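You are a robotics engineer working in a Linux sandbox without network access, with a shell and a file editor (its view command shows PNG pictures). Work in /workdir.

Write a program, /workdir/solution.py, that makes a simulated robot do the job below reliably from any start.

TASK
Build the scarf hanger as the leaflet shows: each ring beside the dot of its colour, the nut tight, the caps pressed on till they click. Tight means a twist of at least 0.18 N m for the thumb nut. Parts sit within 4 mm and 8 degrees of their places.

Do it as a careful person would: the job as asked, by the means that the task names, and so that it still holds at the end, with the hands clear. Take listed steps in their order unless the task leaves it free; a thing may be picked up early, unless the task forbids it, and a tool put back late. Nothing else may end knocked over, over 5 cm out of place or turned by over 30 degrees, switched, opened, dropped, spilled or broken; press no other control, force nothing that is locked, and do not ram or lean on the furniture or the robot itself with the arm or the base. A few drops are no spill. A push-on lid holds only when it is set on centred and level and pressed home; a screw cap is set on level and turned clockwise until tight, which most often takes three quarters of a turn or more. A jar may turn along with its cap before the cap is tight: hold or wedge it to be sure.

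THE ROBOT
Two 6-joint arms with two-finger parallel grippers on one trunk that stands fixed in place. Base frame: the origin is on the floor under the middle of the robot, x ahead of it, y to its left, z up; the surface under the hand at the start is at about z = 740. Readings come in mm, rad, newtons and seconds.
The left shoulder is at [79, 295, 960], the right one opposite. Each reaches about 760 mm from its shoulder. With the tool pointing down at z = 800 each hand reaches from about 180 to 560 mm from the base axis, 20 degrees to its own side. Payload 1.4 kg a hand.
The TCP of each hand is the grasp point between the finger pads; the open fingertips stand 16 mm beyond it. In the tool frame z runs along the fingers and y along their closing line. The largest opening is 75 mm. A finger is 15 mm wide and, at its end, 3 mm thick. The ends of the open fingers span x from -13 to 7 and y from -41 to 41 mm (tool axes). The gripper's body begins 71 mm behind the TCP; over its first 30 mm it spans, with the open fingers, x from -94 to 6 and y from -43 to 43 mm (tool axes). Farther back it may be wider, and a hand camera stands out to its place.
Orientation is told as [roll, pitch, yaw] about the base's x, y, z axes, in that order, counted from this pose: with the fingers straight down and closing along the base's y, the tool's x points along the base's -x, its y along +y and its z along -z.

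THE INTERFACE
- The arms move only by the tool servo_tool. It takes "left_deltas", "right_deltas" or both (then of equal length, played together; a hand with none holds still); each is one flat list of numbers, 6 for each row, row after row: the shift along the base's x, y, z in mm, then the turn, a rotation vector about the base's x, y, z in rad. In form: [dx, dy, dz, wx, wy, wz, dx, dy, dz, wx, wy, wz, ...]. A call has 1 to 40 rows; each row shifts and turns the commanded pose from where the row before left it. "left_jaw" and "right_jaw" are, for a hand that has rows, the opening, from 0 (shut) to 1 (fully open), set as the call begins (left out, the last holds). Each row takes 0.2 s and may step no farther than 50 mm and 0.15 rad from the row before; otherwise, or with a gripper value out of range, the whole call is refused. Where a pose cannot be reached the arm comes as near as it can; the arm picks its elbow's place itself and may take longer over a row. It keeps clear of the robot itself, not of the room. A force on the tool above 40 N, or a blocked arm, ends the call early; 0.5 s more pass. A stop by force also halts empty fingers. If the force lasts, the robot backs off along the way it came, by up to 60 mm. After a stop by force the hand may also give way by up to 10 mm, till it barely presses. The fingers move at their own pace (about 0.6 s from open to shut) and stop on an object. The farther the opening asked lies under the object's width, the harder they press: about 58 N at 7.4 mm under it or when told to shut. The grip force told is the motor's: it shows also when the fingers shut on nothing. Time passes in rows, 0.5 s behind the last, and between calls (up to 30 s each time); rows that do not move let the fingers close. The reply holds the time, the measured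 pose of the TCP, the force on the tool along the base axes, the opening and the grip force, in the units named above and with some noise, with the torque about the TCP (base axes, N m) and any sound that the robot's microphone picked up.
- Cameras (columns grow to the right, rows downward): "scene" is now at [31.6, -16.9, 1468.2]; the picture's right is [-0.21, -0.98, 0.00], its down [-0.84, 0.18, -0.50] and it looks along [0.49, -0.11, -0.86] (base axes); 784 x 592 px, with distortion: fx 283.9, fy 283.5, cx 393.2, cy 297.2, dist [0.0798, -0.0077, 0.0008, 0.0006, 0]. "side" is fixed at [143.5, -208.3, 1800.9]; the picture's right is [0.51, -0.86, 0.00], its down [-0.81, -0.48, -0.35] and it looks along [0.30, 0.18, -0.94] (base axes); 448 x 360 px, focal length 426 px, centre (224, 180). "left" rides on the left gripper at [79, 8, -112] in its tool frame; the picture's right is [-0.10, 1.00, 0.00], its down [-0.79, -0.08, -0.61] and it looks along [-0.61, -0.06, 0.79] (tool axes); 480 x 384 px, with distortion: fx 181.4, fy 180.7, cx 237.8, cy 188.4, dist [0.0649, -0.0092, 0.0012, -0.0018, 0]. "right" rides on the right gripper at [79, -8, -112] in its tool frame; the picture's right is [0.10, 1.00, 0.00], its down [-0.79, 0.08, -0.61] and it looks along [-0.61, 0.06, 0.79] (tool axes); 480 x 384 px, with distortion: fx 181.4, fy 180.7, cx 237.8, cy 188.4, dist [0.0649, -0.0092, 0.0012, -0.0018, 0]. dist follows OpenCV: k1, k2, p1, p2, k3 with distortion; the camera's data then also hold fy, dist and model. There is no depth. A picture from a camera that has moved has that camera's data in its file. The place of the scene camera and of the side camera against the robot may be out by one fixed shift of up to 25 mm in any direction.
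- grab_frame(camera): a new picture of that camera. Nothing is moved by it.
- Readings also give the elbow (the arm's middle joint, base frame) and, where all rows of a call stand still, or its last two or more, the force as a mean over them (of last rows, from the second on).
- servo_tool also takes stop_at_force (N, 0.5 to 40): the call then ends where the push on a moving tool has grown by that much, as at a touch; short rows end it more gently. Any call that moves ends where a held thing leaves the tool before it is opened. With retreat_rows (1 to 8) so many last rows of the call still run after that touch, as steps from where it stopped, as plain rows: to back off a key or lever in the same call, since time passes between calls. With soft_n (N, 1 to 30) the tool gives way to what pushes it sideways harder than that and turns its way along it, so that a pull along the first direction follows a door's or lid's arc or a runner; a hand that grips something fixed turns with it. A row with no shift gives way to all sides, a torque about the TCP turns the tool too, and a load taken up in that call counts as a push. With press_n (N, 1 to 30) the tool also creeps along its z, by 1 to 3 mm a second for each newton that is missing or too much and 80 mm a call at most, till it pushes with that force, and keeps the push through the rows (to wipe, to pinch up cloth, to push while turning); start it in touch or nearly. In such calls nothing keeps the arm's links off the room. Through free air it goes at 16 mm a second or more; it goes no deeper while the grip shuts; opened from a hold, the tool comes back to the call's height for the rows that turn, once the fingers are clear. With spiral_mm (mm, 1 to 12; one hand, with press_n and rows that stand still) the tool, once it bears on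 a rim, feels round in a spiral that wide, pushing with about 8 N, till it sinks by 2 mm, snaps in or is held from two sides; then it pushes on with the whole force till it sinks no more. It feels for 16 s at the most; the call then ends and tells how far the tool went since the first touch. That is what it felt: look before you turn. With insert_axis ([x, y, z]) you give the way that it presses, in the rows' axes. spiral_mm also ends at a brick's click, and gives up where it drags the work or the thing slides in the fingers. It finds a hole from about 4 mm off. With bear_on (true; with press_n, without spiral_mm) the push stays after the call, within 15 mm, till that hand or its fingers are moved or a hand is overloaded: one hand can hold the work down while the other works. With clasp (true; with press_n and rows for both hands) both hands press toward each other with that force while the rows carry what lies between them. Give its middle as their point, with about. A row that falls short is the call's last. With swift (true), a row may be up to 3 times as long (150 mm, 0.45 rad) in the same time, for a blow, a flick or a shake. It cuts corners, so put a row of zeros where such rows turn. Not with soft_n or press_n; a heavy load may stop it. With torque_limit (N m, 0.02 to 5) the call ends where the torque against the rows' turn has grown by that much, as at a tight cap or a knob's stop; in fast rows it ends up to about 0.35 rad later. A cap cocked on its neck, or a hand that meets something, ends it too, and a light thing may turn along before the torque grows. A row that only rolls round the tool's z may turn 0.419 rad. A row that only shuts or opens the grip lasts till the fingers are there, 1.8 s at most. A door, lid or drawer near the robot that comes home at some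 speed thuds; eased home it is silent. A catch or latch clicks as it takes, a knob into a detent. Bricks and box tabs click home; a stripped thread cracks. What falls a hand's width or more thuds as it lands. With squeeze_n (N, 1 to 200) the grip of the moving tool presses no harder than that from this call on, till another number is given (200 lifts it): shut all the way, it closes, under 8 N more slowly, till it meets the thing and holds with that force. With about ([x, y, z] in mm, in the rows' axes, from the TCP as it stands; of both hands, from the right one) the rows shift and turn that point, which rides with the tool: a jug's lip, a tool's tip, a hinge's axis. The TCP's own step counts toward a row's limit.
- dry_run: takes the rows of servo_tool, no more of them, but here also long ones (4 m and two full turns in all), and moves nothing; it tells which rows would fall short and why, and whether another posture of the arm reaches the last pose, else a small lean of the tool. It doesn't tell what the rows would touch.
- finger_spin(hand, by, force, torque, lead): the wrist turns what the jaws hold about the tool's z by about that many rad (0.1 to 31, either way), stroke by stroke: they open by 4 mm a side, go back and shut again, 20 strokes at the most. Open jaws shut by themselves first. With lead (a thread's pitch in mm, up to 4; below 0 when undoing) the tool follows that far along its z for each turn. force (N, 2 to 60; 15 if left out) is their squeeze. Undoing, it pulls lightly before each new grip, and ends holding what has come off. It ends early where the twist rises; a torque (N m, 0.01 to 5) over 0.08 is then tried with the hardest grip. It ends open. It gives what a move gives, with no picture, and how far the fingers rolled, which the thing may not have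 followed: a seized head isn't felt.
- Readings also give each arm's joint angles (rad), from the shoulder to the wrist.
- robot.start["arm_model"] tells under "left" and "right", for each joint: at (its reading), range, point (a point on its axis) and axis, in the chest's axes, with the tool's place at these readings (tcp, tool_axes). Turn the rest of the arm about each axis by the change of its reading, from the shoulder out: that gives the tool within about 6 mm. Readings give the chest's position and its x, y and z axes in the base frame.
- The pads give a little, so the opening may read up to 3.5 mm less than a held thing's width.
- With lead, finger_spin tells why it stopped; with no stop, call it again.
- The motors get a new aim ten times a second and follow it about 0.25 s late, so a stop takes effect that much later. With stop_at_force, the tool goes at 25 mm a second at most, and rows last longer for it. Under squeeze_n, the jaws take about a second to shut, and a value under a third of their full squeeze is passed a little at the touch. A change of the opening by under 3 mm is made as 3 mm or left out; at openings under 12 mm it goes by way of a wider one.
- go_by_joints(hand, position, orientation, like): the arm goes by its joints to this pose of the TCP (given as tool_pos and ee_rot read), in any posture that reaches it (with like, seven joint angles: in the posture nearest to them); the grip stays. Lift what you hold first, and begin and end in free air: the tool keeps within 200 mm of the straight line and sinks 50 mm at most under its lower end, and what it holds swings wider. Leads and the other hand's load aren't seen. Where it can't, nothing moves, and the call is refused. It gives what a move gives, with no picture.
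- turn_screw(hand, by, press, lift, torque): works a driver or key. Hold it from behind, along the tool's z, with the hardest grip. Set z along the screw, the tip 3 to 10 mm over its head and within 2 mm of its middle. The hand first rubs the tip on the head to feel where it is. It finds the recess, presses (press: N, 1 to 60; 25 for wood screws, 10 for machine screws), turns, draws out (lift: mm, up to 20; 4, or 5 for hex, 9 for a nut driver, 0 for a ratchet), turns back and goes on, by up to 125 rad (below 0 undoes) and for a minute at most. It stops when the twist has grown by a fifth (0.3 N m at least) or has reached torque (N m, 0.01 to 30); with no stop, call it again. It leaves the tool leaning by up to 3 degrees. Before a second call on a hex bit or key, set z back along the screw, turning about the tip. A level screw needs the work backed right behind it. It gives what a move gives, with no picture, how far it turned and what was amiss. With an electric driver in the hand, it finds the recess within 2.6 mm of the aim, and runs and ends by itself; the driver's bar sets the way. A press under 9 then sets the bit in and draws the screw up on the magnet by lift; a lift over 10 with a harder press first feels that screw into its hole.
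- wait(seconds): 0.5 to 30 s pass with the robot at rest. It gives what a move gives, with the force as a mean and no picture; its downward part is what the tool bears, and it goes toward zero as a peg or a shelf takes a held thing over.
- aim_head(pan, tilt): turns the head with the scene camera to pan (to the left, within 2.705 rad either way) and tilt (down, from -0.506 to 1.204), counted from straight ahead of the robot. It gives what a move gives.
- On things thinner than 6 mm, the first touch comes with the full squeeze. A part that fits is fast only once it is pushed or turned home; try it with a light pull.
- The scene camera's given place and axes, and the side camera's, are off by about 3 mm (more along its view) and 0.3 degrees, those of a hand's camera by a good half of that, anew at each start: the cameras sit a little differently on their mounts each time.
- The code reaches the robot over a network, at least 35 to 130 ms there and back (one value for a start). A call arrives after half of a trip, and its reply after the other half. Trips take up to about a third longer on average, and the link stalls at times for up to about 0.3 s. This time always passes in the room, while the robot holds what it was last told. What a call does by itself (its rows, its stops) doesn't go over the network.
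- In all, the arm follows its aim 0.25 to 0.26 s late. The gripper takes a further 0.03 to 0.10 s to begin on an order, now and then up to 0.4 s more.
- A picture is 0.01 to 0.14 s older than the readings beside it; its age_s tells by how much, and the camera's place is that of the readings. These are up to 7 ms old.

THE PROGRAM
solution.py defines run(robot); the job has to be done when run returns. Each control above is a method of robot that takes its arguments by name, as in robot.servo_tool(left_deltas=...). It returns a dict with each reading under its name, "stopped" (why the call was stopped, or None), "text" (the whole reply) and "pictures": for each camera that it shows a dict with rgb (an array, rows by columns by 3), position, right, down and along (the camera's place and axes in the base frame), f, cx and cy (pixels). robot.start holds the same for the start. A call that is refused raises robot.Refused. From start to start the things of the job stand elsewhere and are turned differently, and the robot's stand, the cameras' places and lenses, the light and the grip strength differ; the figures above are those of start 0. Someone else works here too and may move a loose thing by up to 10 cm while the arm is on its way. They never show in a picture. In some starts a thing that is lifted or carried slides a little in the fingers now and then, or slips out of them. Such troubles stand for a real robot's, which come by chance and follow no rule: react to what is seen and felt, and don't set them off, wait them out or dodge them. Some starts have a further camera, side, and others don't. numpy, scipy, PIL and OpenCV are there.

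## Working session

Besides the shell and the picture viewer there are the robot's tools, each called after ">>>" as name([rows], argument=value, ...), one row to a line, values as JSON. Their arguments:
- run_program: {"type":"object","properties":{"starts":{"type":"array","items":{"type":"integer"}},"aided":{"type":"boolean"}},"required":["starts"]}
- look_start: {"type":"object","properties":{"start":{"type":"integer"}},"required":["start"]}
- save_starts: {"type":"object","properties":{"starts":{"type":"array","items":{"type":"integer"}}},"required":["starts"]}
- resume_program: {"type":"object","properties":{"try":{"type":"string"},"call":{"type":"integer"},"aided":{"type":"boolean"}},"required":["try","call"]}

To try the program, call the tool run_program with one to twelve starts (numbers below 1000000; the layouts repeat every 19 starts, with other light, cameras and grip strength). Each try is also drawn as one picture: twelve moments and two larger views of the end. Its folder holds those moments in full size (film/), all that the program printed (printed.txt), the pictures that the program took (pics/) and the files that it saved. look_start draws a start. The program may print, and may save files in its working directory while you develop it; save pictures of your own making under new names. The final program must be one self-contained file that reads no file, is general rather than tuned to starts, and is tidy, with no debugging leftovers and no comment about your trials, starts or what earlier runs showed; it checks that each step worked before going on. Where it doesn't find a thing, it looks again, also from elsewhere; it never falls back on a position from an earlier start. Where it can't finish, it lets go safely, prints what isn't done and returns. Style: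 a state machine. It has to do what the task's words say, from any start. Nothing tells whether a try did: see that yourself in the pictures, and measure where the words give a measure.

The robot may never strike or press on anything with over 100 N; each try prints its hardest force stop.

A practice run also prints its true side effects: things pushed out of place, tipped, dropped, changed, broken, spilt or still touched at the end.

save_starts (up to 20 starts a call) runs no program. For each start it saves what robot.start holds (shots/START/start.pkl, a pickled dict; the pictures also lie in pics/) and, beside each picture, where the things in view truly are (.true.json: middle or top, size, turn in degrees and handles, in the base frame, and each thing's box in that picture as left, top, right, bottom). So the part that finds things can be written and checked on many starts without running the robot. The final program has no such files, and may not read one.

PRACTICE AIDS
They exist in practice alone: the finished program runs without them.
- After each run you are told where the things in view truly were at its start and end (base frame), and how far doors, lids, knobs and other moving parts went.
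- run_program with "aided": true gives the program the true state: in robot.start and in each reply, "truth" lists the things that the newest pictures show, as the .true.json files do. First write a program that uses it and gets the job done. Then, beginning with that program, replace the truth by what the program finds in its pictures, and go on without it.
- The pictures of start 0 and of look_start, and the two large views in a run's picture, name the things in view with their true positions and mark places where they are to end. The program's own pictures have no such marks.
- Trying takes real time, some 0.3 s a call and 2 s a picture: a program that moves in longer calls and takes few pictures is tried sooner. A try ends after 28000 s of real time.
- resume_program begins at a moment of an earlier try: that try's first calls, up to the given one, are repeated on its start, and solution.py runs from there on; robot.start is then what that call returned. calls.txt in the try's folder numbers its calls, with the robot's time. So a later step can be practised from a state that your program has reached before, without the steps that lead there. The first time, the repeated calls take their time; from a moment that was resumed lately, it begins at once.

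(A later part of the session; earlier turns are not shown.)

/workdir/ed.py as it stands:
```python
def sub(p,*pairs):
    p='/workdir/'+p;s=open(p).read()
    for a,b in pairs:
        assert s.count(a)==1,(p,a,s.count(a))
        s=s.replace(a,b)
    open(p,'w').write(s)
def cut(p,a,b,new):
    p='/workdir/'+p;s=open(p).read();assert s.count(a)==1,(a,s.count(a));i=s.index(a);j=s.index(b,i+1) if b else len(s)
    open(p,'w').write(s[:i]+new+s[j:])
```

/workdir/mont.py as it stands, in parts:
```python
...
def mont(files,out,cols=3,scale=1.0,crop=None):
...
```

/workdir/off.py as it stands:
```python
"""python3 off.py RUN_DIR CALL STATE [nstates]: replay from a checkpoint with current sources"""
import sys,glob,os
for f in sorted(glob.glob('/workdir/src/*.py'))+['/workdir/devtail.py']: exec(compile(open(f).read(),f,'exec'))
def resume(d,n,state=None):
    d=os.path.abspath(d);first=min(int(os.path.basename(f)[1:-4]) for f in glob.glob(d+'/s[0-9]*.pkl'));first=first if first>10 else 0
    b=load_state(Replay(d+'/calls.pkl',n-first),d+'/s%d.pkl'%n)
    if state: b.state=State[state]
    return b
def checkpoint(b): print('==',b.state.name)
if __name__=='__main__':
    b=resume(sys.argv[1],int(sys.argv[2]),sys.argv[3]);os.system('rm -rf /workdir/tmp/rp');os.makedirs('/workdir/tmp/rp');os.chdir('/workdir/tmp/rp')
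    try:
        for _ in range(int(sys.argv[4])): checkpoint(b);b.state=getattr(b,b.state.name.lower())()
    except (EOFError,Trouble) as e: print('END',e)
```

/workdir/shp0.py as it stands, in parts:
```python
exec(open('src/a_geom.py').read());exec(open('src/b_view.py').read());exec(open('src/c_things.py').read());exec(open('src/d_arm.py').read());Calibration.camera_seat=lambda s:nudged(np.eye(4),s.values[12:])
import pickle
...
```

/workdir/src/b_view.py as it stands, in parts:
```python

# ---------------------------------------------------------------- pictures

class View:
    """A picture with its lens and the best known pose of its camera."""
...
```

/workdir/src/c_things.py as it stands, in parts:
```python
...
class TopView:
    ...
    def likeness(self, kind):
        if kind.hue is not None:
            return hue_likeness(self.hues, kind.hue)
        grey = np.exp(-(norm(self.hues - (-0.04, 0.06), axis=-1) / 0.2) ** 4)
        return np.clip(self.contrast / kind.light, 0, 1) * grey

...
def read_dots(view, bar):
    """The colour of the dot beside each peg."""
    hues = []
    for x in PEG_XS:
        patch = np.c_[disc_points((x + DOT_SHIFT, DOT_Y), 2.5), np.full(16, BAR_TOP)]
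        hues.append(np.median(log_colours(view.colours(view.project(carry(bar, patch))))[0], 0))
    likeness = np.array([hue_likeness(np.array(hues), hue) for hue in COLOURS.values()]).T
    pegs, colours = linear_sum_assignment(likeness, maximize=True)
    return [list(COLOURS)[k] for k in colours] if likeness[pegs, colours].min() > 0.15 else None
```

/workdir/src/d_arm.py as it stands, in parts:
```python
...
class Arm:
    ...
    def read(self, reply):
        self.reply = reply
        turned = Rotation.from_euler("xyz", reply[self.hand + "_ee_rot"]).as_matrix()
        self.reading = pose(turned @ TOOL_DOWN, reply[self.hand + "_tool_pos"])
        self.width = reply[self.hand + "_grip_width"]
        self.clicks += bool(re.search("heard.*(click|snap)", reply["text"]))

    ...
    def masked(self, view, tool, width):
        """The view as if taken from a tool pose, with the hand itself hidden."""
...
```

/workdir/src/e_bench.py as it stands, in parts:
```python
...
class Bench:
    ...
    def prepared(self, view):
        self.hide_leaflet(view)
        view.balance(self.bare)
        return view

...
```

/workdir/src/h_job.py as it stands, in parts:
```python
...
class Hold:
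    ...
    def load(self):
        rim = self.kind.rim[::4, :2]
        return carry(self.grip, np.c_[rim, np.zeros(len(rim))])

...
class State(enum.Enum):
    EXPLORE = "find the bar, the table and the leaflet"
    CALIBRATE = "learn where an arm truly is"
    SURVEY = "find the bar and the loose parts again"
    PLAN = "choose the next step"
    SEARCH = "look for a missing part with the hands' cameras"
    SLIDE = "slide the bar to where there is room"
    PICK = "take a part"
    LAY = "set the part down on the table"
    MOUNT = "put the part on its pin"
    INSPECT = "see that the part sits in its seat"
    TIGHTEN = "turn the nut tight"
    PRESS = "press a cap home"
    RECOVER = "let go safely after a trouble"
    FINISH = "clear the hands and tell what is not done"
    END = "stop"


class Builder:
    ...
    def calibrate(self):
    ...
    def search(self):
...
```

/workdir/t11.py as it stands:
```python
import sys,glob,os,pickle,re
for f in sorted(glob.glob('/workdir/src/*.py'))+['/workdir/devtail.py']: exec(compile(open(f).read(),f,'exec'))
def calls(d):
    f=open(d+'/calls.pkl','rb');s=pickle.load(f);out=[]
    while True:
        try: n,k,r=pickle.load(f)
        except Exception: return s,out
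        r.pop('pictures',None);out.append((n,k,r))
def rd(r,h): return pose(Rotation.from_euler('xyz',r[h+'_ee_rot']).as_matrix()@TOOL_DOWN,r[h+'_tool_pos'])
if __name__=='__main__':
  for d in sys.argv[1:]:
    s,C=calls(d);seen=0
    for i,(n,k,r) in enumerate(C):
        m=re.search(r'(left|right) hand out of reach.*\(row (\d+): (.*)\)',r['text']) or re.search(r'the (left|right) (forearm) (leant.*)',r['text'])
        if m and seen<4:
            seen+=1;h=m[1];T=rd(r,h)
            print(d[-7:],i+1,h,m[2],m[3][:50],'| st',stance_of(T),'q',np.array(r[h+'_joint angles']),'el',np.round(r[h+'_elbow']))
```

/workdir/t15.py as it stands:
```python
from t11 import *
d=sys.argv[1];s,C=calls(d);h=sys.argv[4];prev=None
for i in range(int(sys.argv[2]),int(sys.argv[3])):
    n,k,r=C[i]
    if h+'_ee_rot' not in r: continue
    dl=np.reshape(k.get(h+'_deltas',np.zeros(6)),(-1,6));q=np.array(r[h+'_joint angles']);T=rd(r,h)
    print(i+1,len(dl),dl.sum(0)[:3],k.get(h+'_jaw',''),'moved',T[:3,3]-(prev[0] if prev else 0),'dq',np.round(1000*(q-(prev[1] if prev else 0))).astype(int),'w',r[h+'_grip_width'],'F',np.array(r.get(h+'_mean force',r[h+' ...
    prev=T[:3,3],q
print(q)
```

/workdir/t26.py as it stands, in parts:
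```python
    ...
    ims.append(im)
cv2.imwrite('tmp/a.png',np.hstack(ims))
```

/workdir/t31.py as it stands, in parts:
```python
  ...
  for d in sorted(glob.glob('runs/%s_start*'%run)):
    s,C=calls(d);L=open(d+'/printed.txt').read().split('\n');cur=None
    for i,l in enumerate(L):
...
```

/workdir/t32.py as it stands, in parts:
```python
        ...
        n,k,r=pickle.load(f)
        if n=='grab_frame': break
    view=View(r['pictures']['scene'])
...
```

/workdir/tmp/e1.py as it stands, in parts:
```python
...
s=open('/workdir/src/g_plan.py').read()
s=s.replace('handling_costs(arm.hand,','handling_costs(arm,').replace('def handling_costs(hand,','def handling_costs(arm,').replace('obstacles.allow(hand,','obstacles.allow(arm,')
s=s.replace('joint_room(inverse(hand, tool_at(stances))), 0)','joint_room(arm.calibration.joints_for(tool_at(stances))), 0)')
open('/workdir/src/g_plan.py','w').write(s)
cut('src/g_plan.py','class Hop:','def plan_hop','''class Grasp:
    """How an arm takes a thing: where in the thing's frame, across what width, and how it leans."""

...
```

```bash
cd /workdir; python3 - <<'E'
from ed import *
sub('src/c_things.py',("if likeness[pegs, colours].min() > 0.15 else None","if np.sum(likeness[pegs, colours] > 0.15) >= 4 else None"))
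E
cat > t33.py <<'E'
import off
from off import *
def note(tag,*a):
    if tag=='bar' and isinstance(a[0],str): print('%d/%.2f'%(a[1].count,a[1].share),end=' ')
    if tag=='calib': print('(%.1f)'%a[0],end='  ')
off.note=note
for d in sys.argv[1:]:
    for l in open(d+'/printed.txt'):
        if 'CALIBRATE' in l:
            b=resume(d,int(l.split()[1]));print(d[-2:],end=': ');b.travel=lambda *a,**k:None;b.park=lambda:None
            rp=b.robot
            def grab(camera,rp=rp,b=b):
                while True:
                    n,k,r=pickle.load(rp.f)
                    if n=='grab_frame': return r
                    for a in b.arms: a.read(r)
            rp.grab_frame=grab
            def look(arm,b=b):
                pic=b.robot.grab_frame(camera=arm.hand)['pictures'][arm.hand];return b.bench.prepared(arm.masked(View(pic),arm.tool,arm.width))
            b.look=look
            try: b.calibrate();print('ok')
            except Exception as e: print(repr(e)[:40])
E
time python3 t33.py runs/029_start49 runs/029_start53 runs/029_start40
```

```text
49: 134/0.73 (0.1)  173/0.77 (3.0)  208/0.72 (5.9)  123/0.79 (7.3)  112/0.88 (7.4)  134/0.77 (6.7)  138/0.59 ok
49: 157/0.65 144/0.70 (0.1)  139/0.75 (3.1)  156/0.81 (4.6)  116/0.88 (4.7)  181/0.77 (5.4)  146/0.64 ok
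49: 144/0.80 (0.1)  151/0.83 (1.1)  185/0.76 (3.9)  166/0.73 (4.3)  195/0.78 (4.5)  129/0.87 (4.4)  208/0.72 (4.6)  ok
49: 127/0.69 (0.1)  162/0.72 (2.8)  129/0.79 (3.7)  163/0.81 (3.5)  175/0.77 (4.2)  108/0.77 (4.7)  143/0.67 (5.0)  ok
49: 199/0.70 (0.1)  153/0.68 (1.5)  175/0.73 (3.5)  188/0.65 (3.5)  200/0.75 (4.7)  143/0.81 (4.5)  155/0.71 (4.6)  ok
49: 90/0.68 153/0.69 (0.0)  150/0.80 (1.6)  119/0.81 (2.4)  156/0.81 (3.0)  133/0.70 (3.4)  122/0.69 (3.8)  ok
49: 110/0.66 (0.1)  159/0.69 (1.5)  98/0.74 (3.2)  122/0.78 (3.6)  199/0.73 (5.2)  171/0.67 (5.5)  207/0.75 (5.9)  ok
49: 133/0.74 (0.1)  217/0.79 (1.1)  197/0.73 (1.1)  134/0.76 (1.9)  128/0.77 (3.7)  206/0.76 (3.6)  152/0.78 (3.7)  ok
53: 236/0.83 (0.0)  162/0.93 (1.6)  225/0.83 (2.4)  207/0.82 (3.5)  155/0.86 (3.7)  230/0.87 (3.8)  209/0.88 (4.2)  ok
53: 148/0.65 205/0.74 (0.2)  174/0.78 (1.5)  179/0.81 (2.6)  219/0.84 (3.2)  160/0.79 (4.2)  171/0.78 (4.5)  ok
40: 217/0.77 (0.3)  179/0.88 (2.7)  209/0.77 (2.8)  196/0.86 (3.7)  214/0.75 (4.2)  149/0.74 (4.3)  139/0.78 (5.4)  ok
40: 174/0.76 (0.1)  194/0.88 (2.8)  151/0.67 (3.3)  222/0.78 (3.0)  189/0.75 (3.0)  225/0.80 (3.0)  143/0.74 (3.9)  ok
real	0m46.375s
user	0m44.382s
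sys	0m1.533s
```

```bash
cd /workdir; sed -n '150,300p' runs/029_start41/printed.txt | grep -vE "^(grip|slid|sight|== .* (PLAN|RECOVER))" | cut -c1-160
```

```text
DEPTH 3.67 [0.84 0.13]
== 210 INSPECT 382s real 348
SEATED thumb nut n71/0.68 p[457.48   7.84 769.89] r[-0.29 -0.25 92.7 ] sw-0.16 [-0.73 -0.08  9.09 -0.01 -0.01 -0.  ]
== 211 SURVEY 382s real 349
survey n176/0.66 p[476.37   9.65 736.44] r[-0.28  0.01 92.23] sw-0.09 ['pi', 'or', 'gr', 'bl', 'pu', 'ca', 'ca', 'ca', 'ca', 'ca']
== 213 TIGHTEN 390s real 356
low [-2.21 -1.03] 1.81 0.94
stroke [457.74   9.66  23.48  -2.48  -0.01] 0.01 0.00 [ 500.33 -176.61    3.18    1.61    0.7 ]
stroke [460.39   9.83  22.49  -2.49  -0.01] 0.07 0.00 [ 500.73 -176.61    3.6     1.61    0.7 ]
stroke [460.69   8.83  22.19  -2.49  -0.01] 0.06 0.00 [ 500.92 -176.71    4.      1.61    0.7 ]
stroke [460.11   9.03  22.18  -2.49  -0.01] 0.08 0.00 [ 501.02 -176.82    4.19    1.61    0.7 ]
stroke [459.5    9.75  23.12  -2.49  -0.01] 0.03 0.00 [ 501.04 -176.82    4.52    1.61    0.7 ]
Trying to turn the nut tight: the fingers did not close on the nut.
== 254 SURVEY 529s real 455
survey n178/0.67 p[475.77  10.32 737.35] r[-0.19 -0.11 90.03] sw-0.05 ['pi', 'or', 'gr', 'bl', 'pu', 'ca', 'ca', 'ca', 'ca', 'ca']
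== 257 TIGHTEN 544s real 463
low [-1.47 -0.74] 3.72 1.15
stroke [457.53   9.82  23.23  -2.49  -0.  ] 0.01 0.00 [ 493.24 -176.63    5.41    1.57    0.7 ]
stroke [459.52   9.42  21.91  -2.5   -0.01] 0.06 0.00 [ 493.14 -176.63    5.71    1.57    0.7 ]
stroke [458.11  10.34  22.16  -2.49  -0.  ] 0.06 0.00 [ 493.17 -176.62    5.97    1.57    0.7 ]
stroke [459.99  10.03  22.19  -2.49  -0.01] 0.02 0.00 [ 493.35 -176.52    6.34    1.58    0.7 ]
stroke [459.37  10.95  22.13  -2.49  -0.01] 0.03 0.00 [ 493.35 -176.52    6.54    1.58    0.7 ]
  TEXT 295 stopped in row 3 (left hand): the held thing left the tool; the commanded pose is now the measured one
  TEXT 296 stopped in row 12 (left hand): the torque grew by the amount asked; the commanded pose is now the measured one
stroke [461.28  11.68  22.32  -0.14   0.01] -0.06 0.12 [ 492.35 -176.63    6.32    1.57    0.7 ]
twist [457.5    8.78  21.83   1.16  -0.01] 0.08 [ 491.02 -176.74    6.24    1.57    0.7 ]
twist [458.04   9.77  21.47   1.09  -0.  ] 0.13 [ 490.29 -176.75    6.13    1.58    0.69]
twist [460.25   9.05  21.61   1.02   0.  ] 0.09 [ 489.49 -177.07    6.      1.57    0.7 ]
twist [460.79  10.31  21.42   0.96   0.01] 0.13 [ 487.93 -177.08    5.84    1.57    0.69]
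twist [460.85  10.65  21.63   0.88   0.01] 0.09 [ 487.83 -177.08    5.85    1.57    0.69]
twist [460.9   11.27  21.44   0.81   0.01] 0.12 [ 487.83 -177.08    5.85    1.57    0.69]
twist [461.3   11.49  21.51   0.74   0.01] 0.12 [ 487.64 -177.08    5.75    1.57    0.69]
twist [464.06  10.83  22.14   0.67   0.02] 0.10 [ 487.54 -177.08    5.75    1.57    0.69]
twist [464.16  10.72  22.18   0.61   0.02] 0.14 [ 487.34 -177.39    5.72    1.57    0.69]
twist [465.17  10.03  21.76   0.54   0.02] 0.15 [ 487.11 -177.4     5.67    1.58    0.69]
twist [465.98   9.97  22.18   0.47   0.02] 0.15 [ 486.61 -177.4     5.45    1.57    0.69]
twist [467.52   9.5   22.28   0.4    0.02] 0.18 [ 486.2  -177.51    5.43    1.57    0.7 ]
twist [466.95  10.25  21.8    0.33   0.03] 0.17 [ 484.85 -177.52    5.48    1.58    0.69]
twist [466.87  10.37  22.01   0.27   0.03] 0.20 [ 483.93 -177.63    5.29    1.57    0.69]
stroke [466.87  10.37  22.01   0.27   0.03] 0.23 0.20 [ 483.93 -177.63    5.29    1.57    0.69]
Trying to turn the nut tight: the fingers did not close on the nut.
== 320 SURVEY 722s real 616
survey n169/0.60 p[500.59  21.1  736.9 ] r[-0.3   0.11 79.17] sw-0.08 ['pi', 'or', 'gr', 'bl', 'pu', 'ca', 'ca', 'ca', 'ca', 'ca']
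== 323 TIGHTEN 737s real 624
low [-2.54 -0.74] 2.06 0.74
  TEXT 340 stopped in row 3 (left hand): the torque grew by the amount asked; the commanded pose is now the measured one
stroke [483.15  25.09  21.96  -1.27  -0.  ] 0.00 0.12 [ 482.52 -166.85    2.41    1.39    0.69]
twist [484.78  21.23  26.79  -1.24   0.01] 0.13 [ 480.61 -167.27    2.17    1.39    0.69]
twist [486.75  20.89  27.2   -1.29   0.02] 0.30 [ 475.71 -168.25    1.25    1.39    0.68]
twist [491.61  20.54  28.14  -1.35   0.03] 0.38 [ 474.39 -167.93    1.08    1.39    0.68]
stroke [491.61  20.54  28.14  -1.35   0.03] 0.43 0.38 [ 474.39 -167.93    1.08    1.39    0.68]
SEATED thumb nut n69/0.67 p[491.28  22.77 763.17] r[ 1.02  1.5  73.26] sw-0.06 [ 0.79 -0.06  2.59  0.01  0.02  0.  ]
== 351 SURVEY 787s real 653
survey n177/0.67 p[507.87  17.67 737.79] r[-0.2   0.24 72.87] sw-0.07 ['pi', 'or', 'gr', 'bl', 'pu', 'ca', 'ca', 'ca', 'ca', 'ca']
site 4.30 [-60.     0.     0.     0.     0.     0.15]
== 354 SLIDE 804s real 672
low [-2.3   0.21] 2.17 -0.38
shut 4.24 53.20
== 370 SURVEY 841s real 691
survey n180/0.67 p[451.16  19.6  738.05] r[-0.1   0.13 80.95] sw-0.07 ['pi', 'or', 'gr', 'bl', 'pu', 'ca', 'ca', 'ca', 'ca', 'ca']
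HOP pink ring right [ 12.95 -65.93   0.52   6.  ] 0.00 [ 609.57 -476.29] [ 407.46 -196.32] False 2.26
== 372 PICK 849s real 697
pick pink ring n47/0.42 p[ 606.42 -472.65  735.82] r[   0.02    0.1  -150.04] sw-0.17 [-3.15  3.64 -4.18]
Trying to take a part: a finger has landed on something beside the pink ring.
== 381 SURVEY 868s real 706
survey n181/0.68 p[451.2   19.34 737.86] r[-0.16  0.18 80.92] sw-0.09 ['pi', 'or', 'gr', 'bl', 'pu', 'ca', 'ca', 'ca', 'ca', 'ca']
HOP pink ring right [  0.   -69.4   -3.14   6.  ] 24.00 [ 616.54 -478.59] [ 386.03 -244.86] False 2.58
== 383 PICK 874s real 711
pick pink ring n61/0.48 p[ 621.1  -482.21  736.39] r[   0.06   -0.2  -149.37] sw0.11 [ 4.56 -3.63 -3.61]
low [-1.58  0.94] 3.07 -1.87
shut 3.56 5.00
== 398 LAY 897s real 722
== 405 SURVEY 911s real 731
survey n177/0.66 p[451.39  19.48 737.62] r[-0.2   0.16 80.93] sw-0.09 ['pi', 'or', 'gr', 'bl', 'pu', 'ca', 'ca', 'ca', 'ca', 'ca']
HOP pink ring right [-22.43 -30.55  -2.09   6.  ] 0.00 [ 378.22 -230.32] [ 451.77 -138.56] True 1.03
== 407 PICK 917s real 735
pick pink ring n73/0.68 p[ 384.03 -239.42  739.29] r[  0.08   0.04 102.73] sw0.06 [ 5.82 -9.1  -0.71]
low [-2.34 -0.61] 2.81 1.51
shut 5.86 5.90
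== 421 MOUNT 938s real 747
SUNK 0 5.66 [ 0.18 -0.27] 0.50
DEPTH 5.47 [ 0.19 -0.71]
DOWN [ 0.2  -0.18 -0.38  0.   -0.01 -0.  ] 2.66
== 437 INSPECT 955s real 765
SEATED pink ring n70/0.66 p[ 453.31 -139.09  739.14] r[ 0.63  0.59 81.65] sw-0.15 [-0.71 -0.53 -1.25  0.01  0.01  0.  ]
== 438 SURVEY 955s real 766
survey n166/0.69 p[451.21  19.11 737.84] r[-0.14  0.18 80.89] sw-0.07 ['or', 'gr', 'bl', 'pu', 'ca', 'ca', 'ca', 'ca', 'ca']
HOP orange ring right [ 25.02 -50.2    1.31   6.  ] 32.00 [ 707.5  -353.06] [ 431.67 -273.98] False 3.42
== 440 PICK 962s real 771
pick orange ring n33/0.26 p[ 697.36 -347.6   738.71] r[  0.28   0.05 -96.39] sw-0.04 [-10.14   5.46  -1.29]
Trying to take a part: the orange ring is not where it was.
== 442 SURVEY 971s real 775
survey n163/0.68 p[451.1   18.92 738.02] r[-0.09  0.2  80.89] sw-0.05 ['or', 'gr', 'bl', 'pu', 'ca', 'ca', 'ca', 'ca', 'ca']
HOP orange ring right [ 25.02 -50.2    1.31   6.  ] 32.00 [ 707.28 -352.91] [ 431.67 -273.98] False 3.41
== 444 PICK 978s real 781
pick orange ring n41/0.33 p[ 694.48 -353.77  733.63] r[   0.07    0.05 -100.24] sw-0.04 [-12.8   -0.86  -6.37]
Trying to take a part: the orange ring is not where it was.
== 446 SURVEY 987s real 785
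survey n152/0.64 p[451.16  19.21 737.84] r[-0.12  0.15 80.93] sw-0.08 ['or', 'gr', 'bl', 'pu', 'ca', 'ca', 'ca', 'ca', 'ca']
HOP orange ring right [ 25.02 -50.2    1.31   6.  ] 32.00 [ 707.64 -352.99] [ 431.67 -273.98] False 3.42
== 448 PICK 994s real 792
pick orange ring n30/0.26 p[ 707.33 -354.68  741.48] r[ -0.15   0.01 -95.46] sw0.10 [-0.31 -1.69  1.48]
Trying to take a part: the orange ring is not where it was.
== 450 SURVEY 1003s real 796
survey n155/0.65 p[451.25  19.16 737.72] r[-0.14  0.17 80.9 ] sw-0.08 ['or', 'gr', 'bl', 'pu', 'ca', 'ca', 'ca', 'ca', 'ca']
HOP orange ring right [ 25.02 -50.2    1.31   6.  ] 32.00 [ 707.34 -352.96] [ 431.67 -273.98] False 3.42
== 452 PICK 1010s real 802
pick orange ring n34/0.27 p[ 698.45 -351.22  739.16] r[  0.12  -0.05 -94.14] sw-0.07 [-8.89  1.74 -0.84]
Trying to take a part: the orange ring is not where it was.
== 454 SURVEY 1018s real 806
survey n166/0.70 p[451.47  19.05 737.35] r[-0.16  0.16 80.91] sw-0.07 ['or', 'gr', 'bl', 'pu', 'ca', 'ca', 'ca', 'ca', 'ca']
HOP orange ring right [ 25.02 -50.2    1.31   6.  ] 32.00 [ 707.89 -353.04] [ 431.67 -273.98] False 3.43
```

```bash
cd /workdir; cat > t34.py <<'E'
import sys,glob,re,cv2,numpy as np,mont
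# overlays of a tag at printed lines: t34.py tag dir:line ...   (the last one at or before the line)
tag=sys.argv[1];ims=[]
for a in sys.argv[2:]:
    d,l=a.split(':');d='runs/'+d.replace('_','_start');L=open(d+'/printed.txt').read().split('\n')[:int(l)];n=sum(x.startswith(tag) for x in L)
    F=sorted(glob.glob(d+'/o*_%s.jpg'%tag),key=lambda f:int(re.search(r'/o(\d+)_',f)[1]))
    im=cv2.imread(F[n-1]);im=im[80:520,200:760].copy() if im.shape[1]==960 else cv2.resize(im[440:900,400:1200],(560,322))
    cv2.putText(im,a+' '+' '.join([x for x in L if x.startswith(tag)][-1].split('p[')[0].split()[1:]),(3,14),0,0.5,(0,255,255),1);ims.append(im)
mont.mont(ims,'tmp/a.png',3,1)
E
grep -n "^pick" runs/029_start*/printed.txt | awk '{for(i=1;i<=NF;i++) if ($i ~ /^n[0-9]+\//) {split($i,a,"/"); if (a[2]<0.56) print}}' | sed 's/runs.029_start//; s/.printed.txt//' | cut -c1-130
```

```text
40:37:pick thumb nut n22/0.21 p[463.71 172.47 740.76] r[-0.02  0.02 -0.  ] sw-0.04 [-0.61 -0.15  0.76]
40:246:pick orange ring n63/0.54 p[ 553.18 -214.93  737.45] r[ 0.18  0.16 40.39] sw0.12 [ 7.53 -3.21 -2.55]
40:256:pick orange ring n51/0.47 p[343.79 -37.03 741.13] r[ -0.11   0.09 -62.38] sw0.01 [-2.01  1.44  1.13]
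41:222:pick pink ring n47/0.42 p[ 606.42 -472.65  735.82] r[   0.02    0.1  -150.04] sw-0.17 [-3.15  3.64 -4.18]
41:230:pick pink ring n61/0.48 p[ 621.1  -482.21  736.39] r[   0.06   -0.2  -149.37] sw0.11 [ 4.56 -3.63 -3.61]
41:270:pick orange ring n33/0.26 p[ 697.36 -347.6   738.71] r[  0.28   0.05 -96.39] sw-0.04 [-10.14   5.46  -1.29]
41:278:pick orange ring n41/0.33 p[ 694.48 -353.77  733.63] r[   0.07    0.05 -100.24] sw-0.04 [-12.8   -0.86  -6.37]
41:286:pick orange ring n30/0.26 p[ 707.33 -354.68  741.48] r[ -0.15   0.01 -95.46] sw0.10 [-0.31 -1.69  1.48]
41:294:pick orange ring n34/0.27 p[ 698.45 -351.22  739.16] r[  0.12  -0.05 -94.14] sw-0.07 [-8.89  1.74 -0.84]
41:302:pick orange ring n29/0.23 p[ 699.4  -352.    737.76] r[  0.09   0.01 -94.54] sw-0.09 [-8.49  1.04 -2.24]
41:310:pick orange ring n53/0.44 p[ 705.93 -355.59  735.64] r[ -0.2    0.11 -96.09] sw-0.03 [-1.38 -2.72 -4.36]
41:320:pick orange ring n37/0.29 p[ 445.17 -266.69  742.53] r[  -0.02    0.03 -116.37] sw-0.06 [4.08 2.74 2.53]
41:328:pick orange ring n38/0.30 p[ 442.72 -266.48  744.38] r[  -0.04   -0.   -117.54] sw-0.05 [1.37 3.12 4.38]
41:336:pick orange ring n33/0.26 p[ 444.56 -266.78  743.38] r[   0.01    0.   -116.84] sw0.10 [3.42 2.71 3.38]
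41:344:pick orange ring n40/0.32 p[ 444.67 -266.87  742.63] r[   0.02    0.02 -116.39] sw-0.05 [3.37 2.82 2.63]
41:352:pick orange ring n39/0.31 p[ 444.39 -264.46  744.5 ] r[   0.04    0.05 -113.08] sw-0.08 [3.29 5.06 4.5 ]
41:360:pick orange ring n41/0.33 p[ 444.48 -264.51  743.62] r[  -0.     -0.02 -114.21] sw-0.05 [3.21 5.17 3.62]
44:108:pick clamp disc n9/0.14 p[527.    75.11 740.42] r[-0.03 -0.01  0.  ] sw-0.10 [3.83 2.64 0.42]
45:203:pick orange ring n51/0.49 p[ 605.28 -297.57  738.69] r[  -0.08    0.01 -105.32] sw-0.11 [-5.58 -2.14 -1.31]
47:36:pick green ring n11/0.13 p[ 375.83 -164.06  739.8 ] r[ -0.03  -0.07 -32.27] sw-0.13 [ 0.1   0.45 -0.2 ]
48:36:pick hook n63/0.52 p[618.94 353.99 737.83] r[ -0.09  -0.05 125.17] sw-0.05 [ 0.35  2.64 -2.17]
49:84:pick hook n17/0.13 p[640.34 329.29 740.6 ] r[   0.02    0.01 -173.05] sw-0.10 [ 4.05 -0.53  0.6 ]
49:263:pick hook n43/0.33 p[ 459.67 -343.57  742.12] r[   0.31    0.17 -165.09] sw-0.12 [ 0.59 -6.2   2.12]
49:271:pick hook n53/0.41 p[ 465.24 -345.76  739.77] r[  -0.02   -0.06 -169.7 ] sw-0.10 [ 5.73 -8.31 -0.23]
51:395:pick pink ring n47/0.37 p[ 619.64 -367.64  737.69] r[-0.22 -0.09 95.61] sw-0.06 [-2.1  -0.6  -2.31]
51:403:pick pink ring n45/0.36 p[ 619.95 -367.81  736.9 ] r[-0.09  0.05 99.03] sw0.22 [ 1.07  0.76 -3.1 ]
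51:411:pick pink ring n65/0.52 p[ 620.22 -368.25  733.81] r[ 0.17  0.06 94.4 ] sw0.08 [-0.7  -1.1  -6.19]
51:463:pick orange ring n56/0.50 p[ 691.63 -277.44  738.33] r[  0.01   0.03 -97.53] sw-0.01 [-6.73 -1.51 -1.67]
53:26:pick purple ring n30/0.24 p[ 493.41 -237.03  740.83] r[  -0.01    0.02 -179.23] sw0.04 [-0.16  0.39  0.83]
53:109:pick hook n40/0.34 p[415.57 -10.25 740.61] r[-0.04  0.03 96.26] sw0.00 [1.16 4.06 0.61]
53:124:pick hook n51/0.36 p[409.69  15.83 740.83] r[  0.07   0.11 122.24] sw-0.01 [-2.76 -0.7   0.83]
53:143:pick hook n51/0.37 p[399.98  28.63 741.28] r[  0.02   0.01 135.81] sw-0.06 [-0.83  8.85  1.28]
53:159:pick hook n30/0.25 p[302.21 -64.35 741.8 ] r[  0.14   0.05 -48.17] sw0.37 [-4.95 -1.78  1.8 ]
54:363:pick pink ring n20/0.16 p[ 577.27 -488.45  740.66] r[ -0.    -0.   179.29] sw0.03 [ 5.05 -3.07  0.66]
55:47:pick thumb nut n35/0.34 p[523.25  11.05 740.24] r[ 0.05 -0.01 -0.  ] sw0.34 [ 1.96 -2.54  0.24]
55:318:pick orange ring n41/0.33 p[ 638.85 -283.69  738.75] r[  0.06   0.34 -23.12] sw-0.00 [ 1.76 -1.71 -1.25]
55:326:pick orange ring n41/0.33 p[ 630.65 -282.61  739.93] r[ -0.05  -0.29 -20.23] sw0.02 [-5.99 -0.79 -0.07]
```

```bash
cd /workdir; python3 t34.py pick 029_40:256 029_41:222 029_41:270 029_41:320 029_45:203 029_49:263 029_51:395 029_55:318 029_55:47
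```

```text
(no output)
```

View /workdir/tmp/a.png

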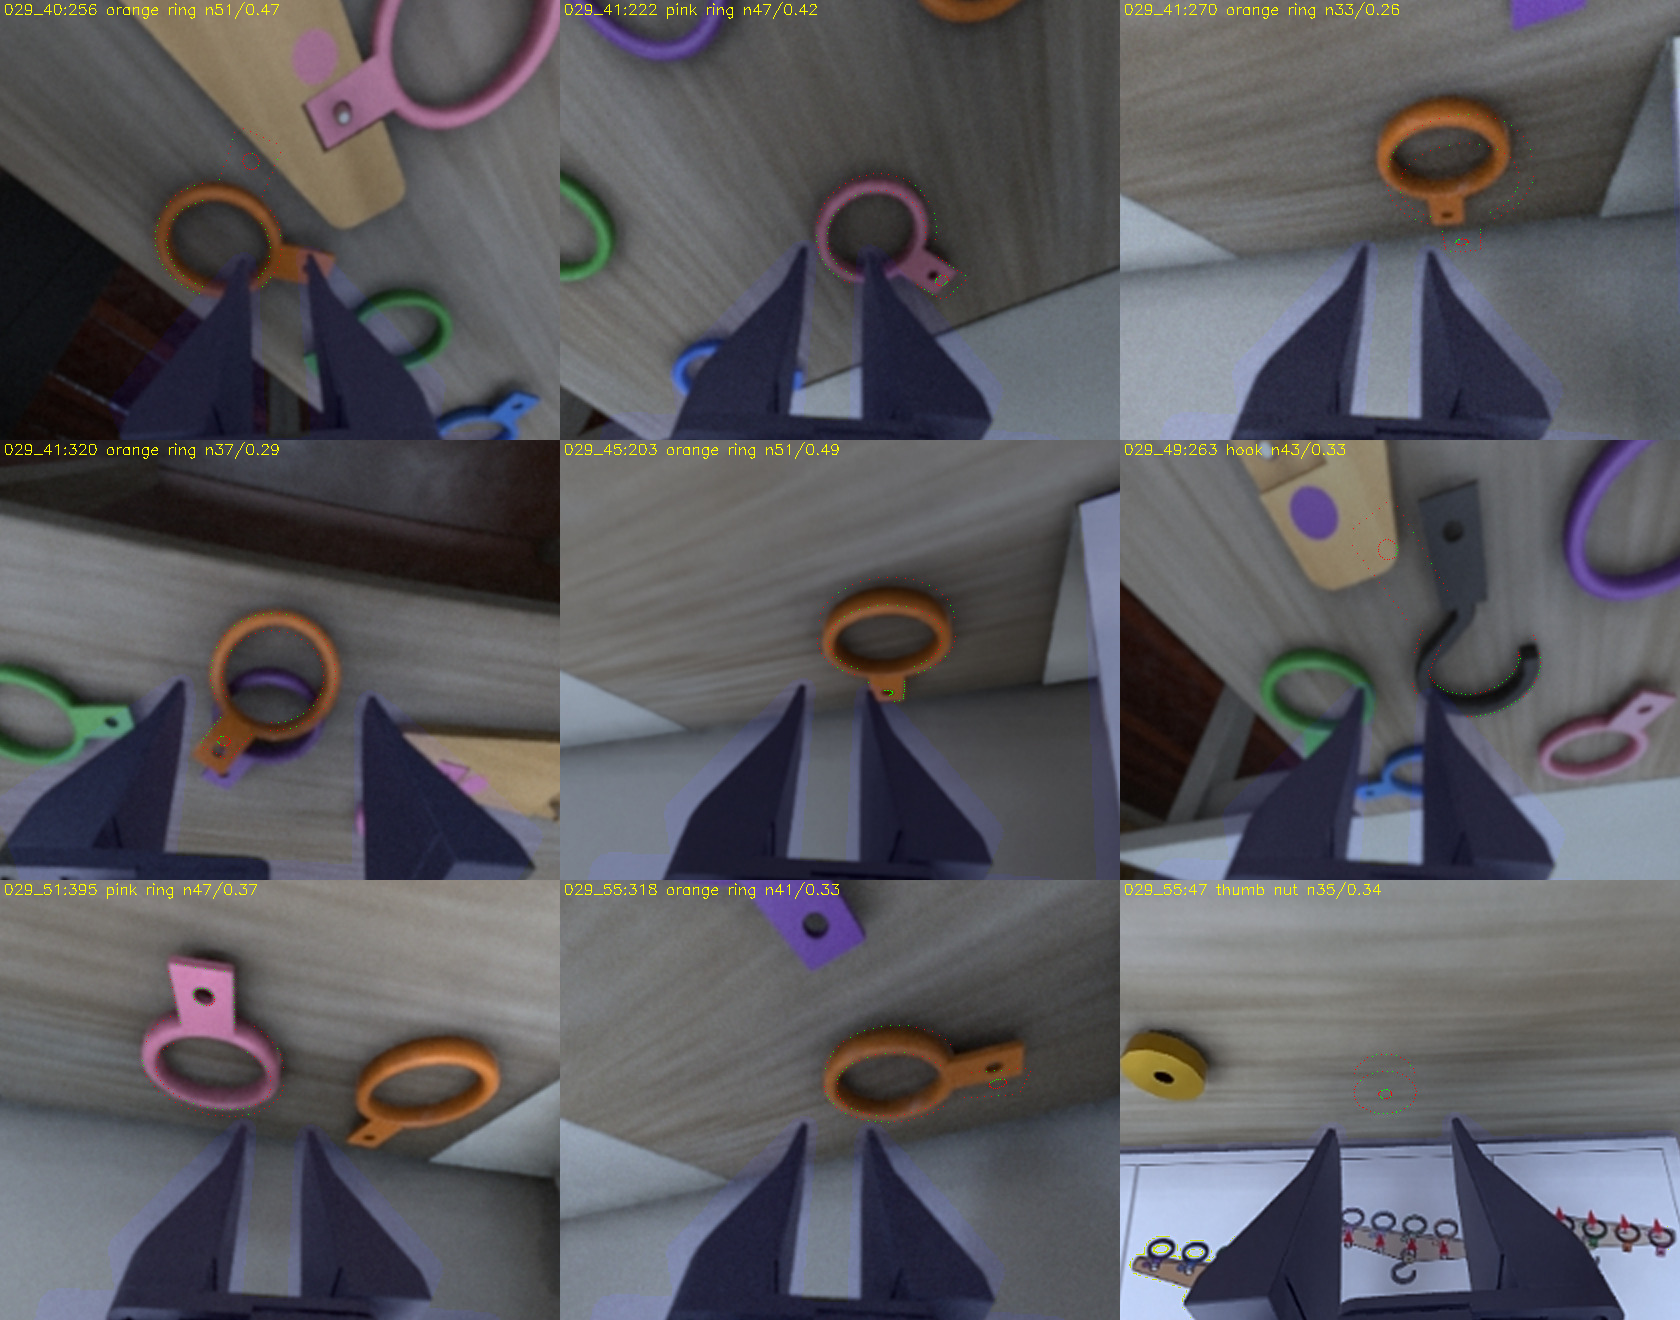

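```bash
cd /workdir; grep -nE "^HOP|^survey" runs/029_start41/printed.txt | cut -c1-150 | sed -n '1,12p;36,50p'; sed -n 308,319p runs/029_start41/printed.txt | cut -c1-150
```

```text
4:survey n193/0.67 p[505.96 -56.22 738.72] r[ -0.32  -0.4  113.08] sw-0.13 ['ho', 'cl', 'th', 'pi', 'or', 'gr', 'bl', 'pu', 'ca', 'ca', 'ca', 'ca', 'c
25:HOP cap left [ 0.    0.   -1.57 17.  ] 0.00 [451.53 168.9 ] [428.74 193.06] False 1.07
33:survey n191/0.66 p[505.98 -56.24 738.75] r[ -0.29  -0.41 113.09] sw-0.12 ['ho', 'cl', 'th', 'pi', 'or', 'gr', 'bl', 'pu', 'ca', 'ca', 'ca', 'ca', '
42:survey n176/0.61 p[474.5   10.04 737.38] r[-0.17 -0.1  89.42] sw-0.04 ['ho', 'cl', 'th', 'pi', 'or', 'gr', 'bl', 'pu', 'ca', 'ca', 'ca', 'ca', 'ca'
44:HOP hook left [-13.09  88.95   0.56   7.8 ] 0.00 [507.31 303.23] [ 404.48 -176.87] False 2.16
52:survey n179/0.62 p[474.46  10.1  737.41] r[-0.23 -0.03 89.37] sw-0.07 ['ho', 'cl', 'th', 'pi', 'or', 'gr', 'bl', 'pu', 'ca', 'ca', 'ca', 'ca', 'ca'
54:HOP hook right [11.8  46.    0.74  7.8 ] 0.00 [ 408.04 -171.15] [456.21  10.3 ] True 1.16
89:survey n168/0.62 p[475.44  10.1  737.63] r[-0.14  0.08 88.91] sw-0.06 ['cl', 'th', 'pi', 'or', 'gr', 'bl', 'pu', 'ca', 'ca', 'ca', 'ca', 'ca']
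91:HOP clamp disc left [ 0.   0.  -0.1 36. ] 24.00 [642.85 267.29] [457.2   10.45] True 2.37
125:survey n176/0.66 p[475.3    9.91 737.72] r[-0.15  0.08 88.93] sw-0.06 ['th', 'pi', 'or', 'gr', 'bl', 'pu', 'ca', 'ca', 'ca', 'ca', 'ca']
127:HOP thumb nut left [ 0.    0.    1.57 28.  ] 0.00 [589.82 237.18] [457.05  10.25] True 1.10
155:survey n176/0.66 p[476.37   9.65 736.44] r[-0.28  0.01 92.23] sw-0.09 ['pi', 'or', 'gr', 'bl', 'pu', 'ca', 'ca', 'ca', 'ca', 'ca']
324:survey n156/0.66 p[451.32  19.24 737.58] r[-0.2   0.21 80.88] sw-0.08 ['or', 'gr', 'bl', 'pu', 'ca', 'ca', 'ca', 'ca', 'ca']
326:HOP orange ring right [  0.  -43.5   2.2  57.8] 0.00 [ 441.35 -269.6 ] [ 391.63 -460.21] False 2.22
332:survey n158/0.66 p[451.18  19.25 737.85] r[-0.14  0.28 80.84] sw-0.08 ['or', 'gr', 'bl', 'pu', 'ca', 'ca', 'ca', 'ca', 'ca']
334:HOP orange ring right [  0.  -43.5   2.2  57.8] 0.00 [ 441.14 -269.48] [ 391.63 -460.21] False 2.22
340:survey n157/0.66 p[450.94  19.25 738.25] r[-0.09  0.27 80.85] sw-0.08 ['or', 'gr', 'bl', 'pu', 'ca', 'ca', 'ca', 'ca', 'ca']
342:HOP orange ring right [  0.  -43.5   2.2  57.8] 0.00 [ 441.3  -269.69] [ 391.63 -460.21] False 2.22
348:survey n162/0.68 p[451.43  19.05 737.41] r[-0.14  0.14 80.91] sw-0.07 ['or', 'gr', 'bl', 'pu', 'ca', 'ca', 'ca', 'ca', 'ca']
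350:HOP orange ring right [  0.  -43.5   2.2  57.8] 0.00 [ 441.1  -269.52] [ 391.63 -460.21] False 2.22
356:survey n157/0.66 p[451.63  19.19 737.07] r[-0.16  0.22 80.85] sw-0.06 ['or', 'gr', 'bl', 'pu', 'ca', 'ca', 'ca', 'ca', 'ca']
358:HOP orange ring right [  0.  -43.5   2.2  57.8] 0.00 [ 441.27 -269.68] [ 391.63 -460.21] False 2.22
HOP orange ring right [ 25.02 -50.2    1.31   6.  ] 32.00 [ 707.31 -352.88] [ 431.67 -273.98] False 3.42
== 460 PICK 1041s real 820
pick orange ring n53/0.44 p[ 705.93 -355.59  735.64] r[ -0.2    0.11 -96.09] sw-0.03 [-1.38 -2.72 -4.36]
low [-2.55  0.68] 2.33 -3.67
shut 2.25 5.60
grip n30/0.34 p[ 747.   -112.17  736.48] r[  0.18   0.08 -60.94] sw-0.01 [2.96 0.16 0.15] 5.60
== 477 LAY 1067s real 837
== 485 SURVEY 1082s real 846
survey n157/0.66 p[451.24  19.05 737.74] r[-0.17  0.16 80.91] sw-0.07 ['or', 'gr', 'bl', 'pu', 'ca', 'ca', 'ca', 'ca', 'ca']
== 487 PLAN 1088s real 851
HOP orange ring right [  0.  -43.5   2.2  57.8] 0.00 [ 441.09 -269.43] [ 391.63 -460.21] False 2.22
== 487 PICK 1088s real 852
```

```bash
cd /workdir; python3 t15.py runs/029_start41 468 486 right; python3 - <<'E'
import sys,glob,cv2;sys.path.insert(0,'/workdir');import mont,re
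d='runs/029_start41/'
F=sorted(glob.glob(d+'o*_grip.jpg'),key=lambda f:int(re.search(r'/o(\d+)_',f)[1]))[-1:]
n=int(re.search(r'/o(\d+)_',F[0])[1])
F=[d+'o%03d_pick.jpg'%(n-1)]+F
mont.mont(F,'tmp/a.png',2,0.8)
E
```

```text
469 3 [ 0.  0. -2.]  moved [ 645.  -363.8  743.6] dq [ -82 1295    0  735  653 1726  227] w 23.8 F [-1.37  0.1   2.26]
470 3 [ 0.   0.  11.3]  moved [-2.8  0.5  0.5] dq [ 2 -2  0 -5 19  0  0] w 23.8 F [ 0.6 -0.9 -0.5]
471 2 [0.  0.  1.8]  moved [-0.9 -0.2 -0.1] dq [-2  2  0 -4  7  0  0] w 23.8 F [0.8 0.8 0.5]
472 2 [0. 0. 2.]  moved [-1.   0.   0.7] dq [ 0 -3  0  4  2  0  0] w 23.8 F [ 0.4 -0.4 -0.5]
473 2 [0.  0.  1.5]  moved [-1.2  0.1  0.8] dq [ 0  0  0 -4 10  0  0] w 23.8 F [ 5.5 -0.1 -1.8]
474 2 [0.  0.  1.5]  moved [-1.4  0.2  1. ] dq [ 0 -4  0  4  5  0  0] w 23.8 F [ 0.3  0.  -0.9]
475 4 [0. 0. 0.] 0.0 moved [0.8 0.  3.6] dq [ 0 -7  0 -2  4  0  0] w 5.6 F [ 0.57 -0.02  0.05]
477 4 [ 0.  0. 30.]  moved [-1.  -0.3 26.9] dq [  0 -38   0 -32  75   0   0] w 5.6 F [ 1.1 -0.4  0.2]
478 21 [-275.3  113.7   -2.8]  moved [-274.1  115.4    0. ] dq [ 412 -772    0 1437 -227  388 1112] w 5.6 F [ 0.84  1.   -0.66]
479 10 [ -0.3  -0.1 -22.6]  moved [  4.8  -1.2 -13.8] dq [  0  40   0  16 -75  15   3] w 5.6 F [-1.63 -0.53  4.85]
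480 3 [ 0.  0. -2.]  moved [ 1.4 -0.8 -1.1] dq [ 0  4  0  0 -9  7  0] w 5.6 F [-1.02  0.11  5.3 ]
481 3 [ 0.  0. -2.]  moved [ 0.8 -0.6 -1.3] dq [ 0  5  0  1 -8  6  0] w 5.6 F [-1.59 -0.37  5.99]
482 3 [ 0.  0. -2.]  moved [ 1.1 -0.4 -0.6] dq [ 0  4  0  0 -6  5  0] w 5.6 F [-1.59  0.02  6.01]
483 3 [ 0.1  0.  10.6]  moved [-3.5  0.   1. ] dq [ 0 -4  0  0 18 -5  2] w 5.6 F [-1.5 -1.3  1.3]
484 3 [0. 0. 0.] 0.26133333333333336 moved [-1.9  0.9 -0.8] dq [  0  -2   0   4  -2 -11   0] w 19.6 F [ 0.74  0.16 -0.33]
485 5 [ 0.4  0.1 31.8]  moved [-2.3 -0.8 30.1] dq [ -2 -82   0 -32 133  -3  -2] w 19.6 F [ 0.2  0.  -1.1]
486 25 [-152.1 -240.4  183.5]  moved [-151.6 -238.6  185. ] dq [-1174  -286     0  -417   797  -557 -1609] w 19.6 F [ 0.74 -0.55  0.41]
[-0.85  0.15  0.    1.71  1.4   1.57 -0.27]
```

View /workdir/tmp/a.png

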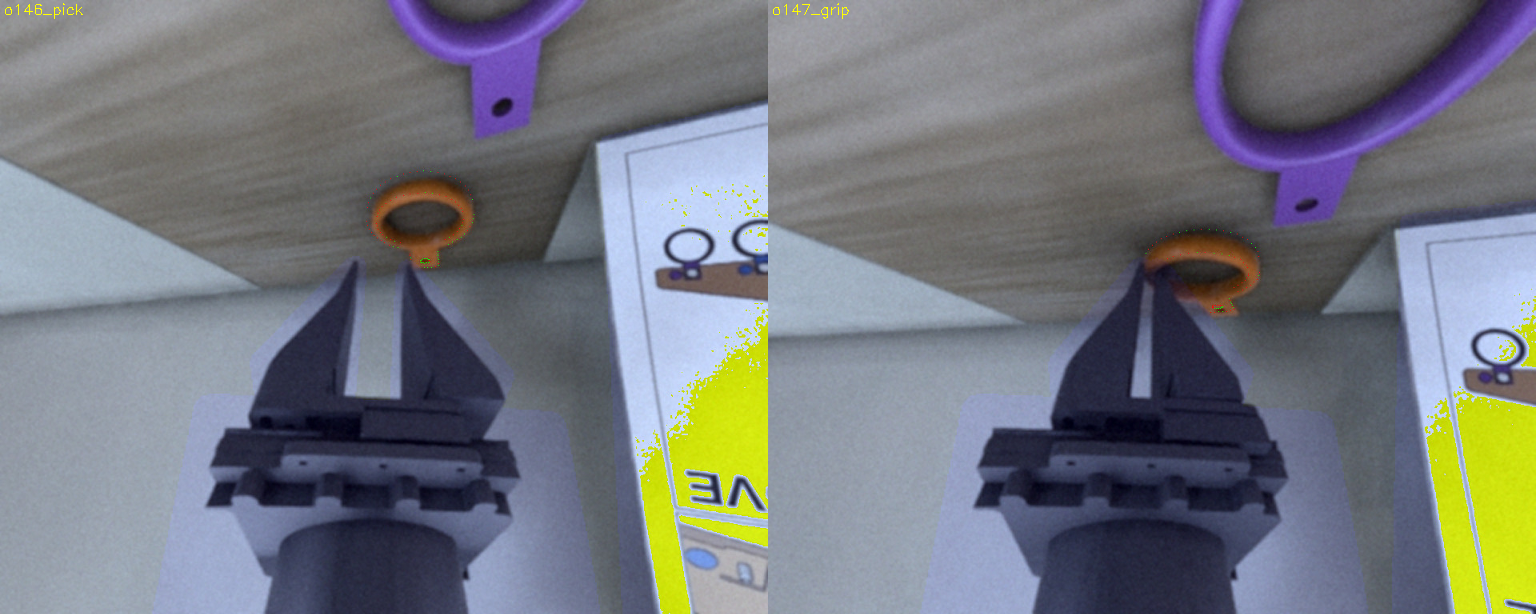

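```bash
cd /workdir; python3 - <<'E'
from t11 import *
for st in (41,44,54,55):
    d='runs/029_start%d'%st;s,C=calls(d);L=open(d+'/printed.txt').read().split('\n')
    for i,l in enumerate(L):
        if 'did not close on the nut' in l:
            n=int(L[i+1].split()[1]);print(st,n,end=': ')
            for c in C[n-5:n+2]:
                h='left' if 'left_deltas' in c[1] else 'right'
                if c[0]=='servo_tool': print('[%s r%d j%s sq%s w%.1f z%.1f F%.0f]'%(h[0],len(c[1][h+'_deltas'])//6,round(c[1].get(h+'_jaw',-1),2),c[1].get('squeeze_n','-'),c[2][h+'_grip_width'],c[2][h+'_tool_pos'][2],c[2][h+'_grip_force']),end=' ')
            print()
E
```

```text
41 250: [l r6 j0.0 sq15 w27.2 z783.8 F15] [l r33 j-1 sq- w26.9 z779.7 F13] [l r3 j0.56 sq200 w42.0 z778.2 F0] [l r33 j-1 sq- w42.0 z779.7 F0] [l r6 j0.0 sq15 w32.5 z781.1 F14] [l r3 j0.62 sq200 w46.5 z781.5 F0] [l r5 j-1 sq- w46.5 z811.7 F0] 
41 316: [l r4 j-1 sq- w26.3 z781.0 F56] [l r4 j-1 sq- w26.3 z781.1 F56] [l r3 j0.56 sq200 w42.3 z783.1 F0] [l r11 j-1 sq- w42.3 z782.9 F0] [l r6 j0.0 sq200 w0.0 z782.3 F43] [l r3 j0.19 sq200 w14.0 z782.5 F0] [l r5 j-1 sq- w14.0 z810.7 F0] 
44 384: [r r6 j0.0 sq15 w27.0 z774.7 F15] [r r14 j-1 sq- w27.0 z776.3 F14] [r r3 j0.56 sq200 w42.1 z777.5 F0] [r r14 j-1 sq- w42.1 z773.4 F0] [r r6 j0.0 sq15 w32.8 z773.2 F14] [l r3 j0.79 sq200 w59.0 z768.0 F0] [l r5 j-1 sq- w59.0 z794.5 F0] 
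44 466: [r r6 j0.0 sq15 w26.3 z779.0 F11] [r r14 j-1 sq- w26.3 z778.7 F11] [r r3 j0.56 sq200 w42.5 z779.1 F0] [r r7 j-1 sq- w42.5 z780.1 F0] [r r6 j0.0 sq200 w0.0 z776.3 F40] [l r3 j0.79 sq200 w59.0 z767.0 F0] [l r5 j-1 sq- w59.0 z793.9 F0] 
54 306: [r r6 j0.0 sq15 w27.4 z778.5 F16] [r r34 j-1 sq- w27.2 z777.9 F15] [r r3 j0.56 sq200 w42.2 z778.0 F0] [r r34 j-1 sq- w42.2 z776.0 F0] [r r6 j0.0 sq15 w32.6 z775.2 F14] [l r3 j0.8 sq200 w59.8 z767.2 F0] [l r5 j-1 sq- w59.8 z796.6 F0] 
54 351: [r r6 j0.0 sq15 w26.4 z777.4 F15] [r r34 j-1 sq- w25.8 z776.7 F10] [r r3 j0.56 sq200 w41.8 z776.5 F0] [r r34 j-1 sq- w41.8 z775.0 F0] [r r6 j0.0 sq15 w32.5 z775.1 F14] [l r3 j0.8 sq200 w59.8 z765.0 F0] [l r5 j-1 sq- w59.8 z794.7 F0] 
54 391: [r r6 j0.0 sq15 w26.6 z777.9 F15] [r r34 j-1 sq- w25.8 z777.9 F10] [r r3 j0.56 sq200 w41.8 z780.0 F0] [r r26 j-1 sq- w41.8 z775.7 F0] [r r6 j0.0 sq200 w32.2 z775.2 F60] [l r3 j0.8 sq200 w59.8 z765.4 F0] [l r5 j-1 sq- w59.8 z792.8 F0] 
55 368: [r r6 j0.0 sq15 w27.5 z777.0 F12] [r r34 j-1 sq- w27.5 z775.4 F12] [r r3 j0.56 sq200 w42.5 z775.2 F0] [r r34 j-1 sq- w42.5 z774.8 F0] [r r6 j0.0 sq15 w32.8 z775.0 F11] [l r3 j0.8 sq200 w60.1 z763.6 F0] [l r5 j-1 sq- w60.1 z795.4 F0] 
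55 396: [r r6 j0.0 sq15 w27.5 z776.8 F12] [r r34 j-1 sq- w27.5 z775.3 F12] [r r3 j0.56 sq200 w42.2 z775.6 F0] [r r34 j-1 sq- w42.2 z774.3 F0] [r r6 j0.0 sq15 w32.8 z774.3 F12] [l r3 j0.8 sq200 w60.1 z764.7 F0] [l r5 j-1 sq- w60.1 z795.9 F0] 
```

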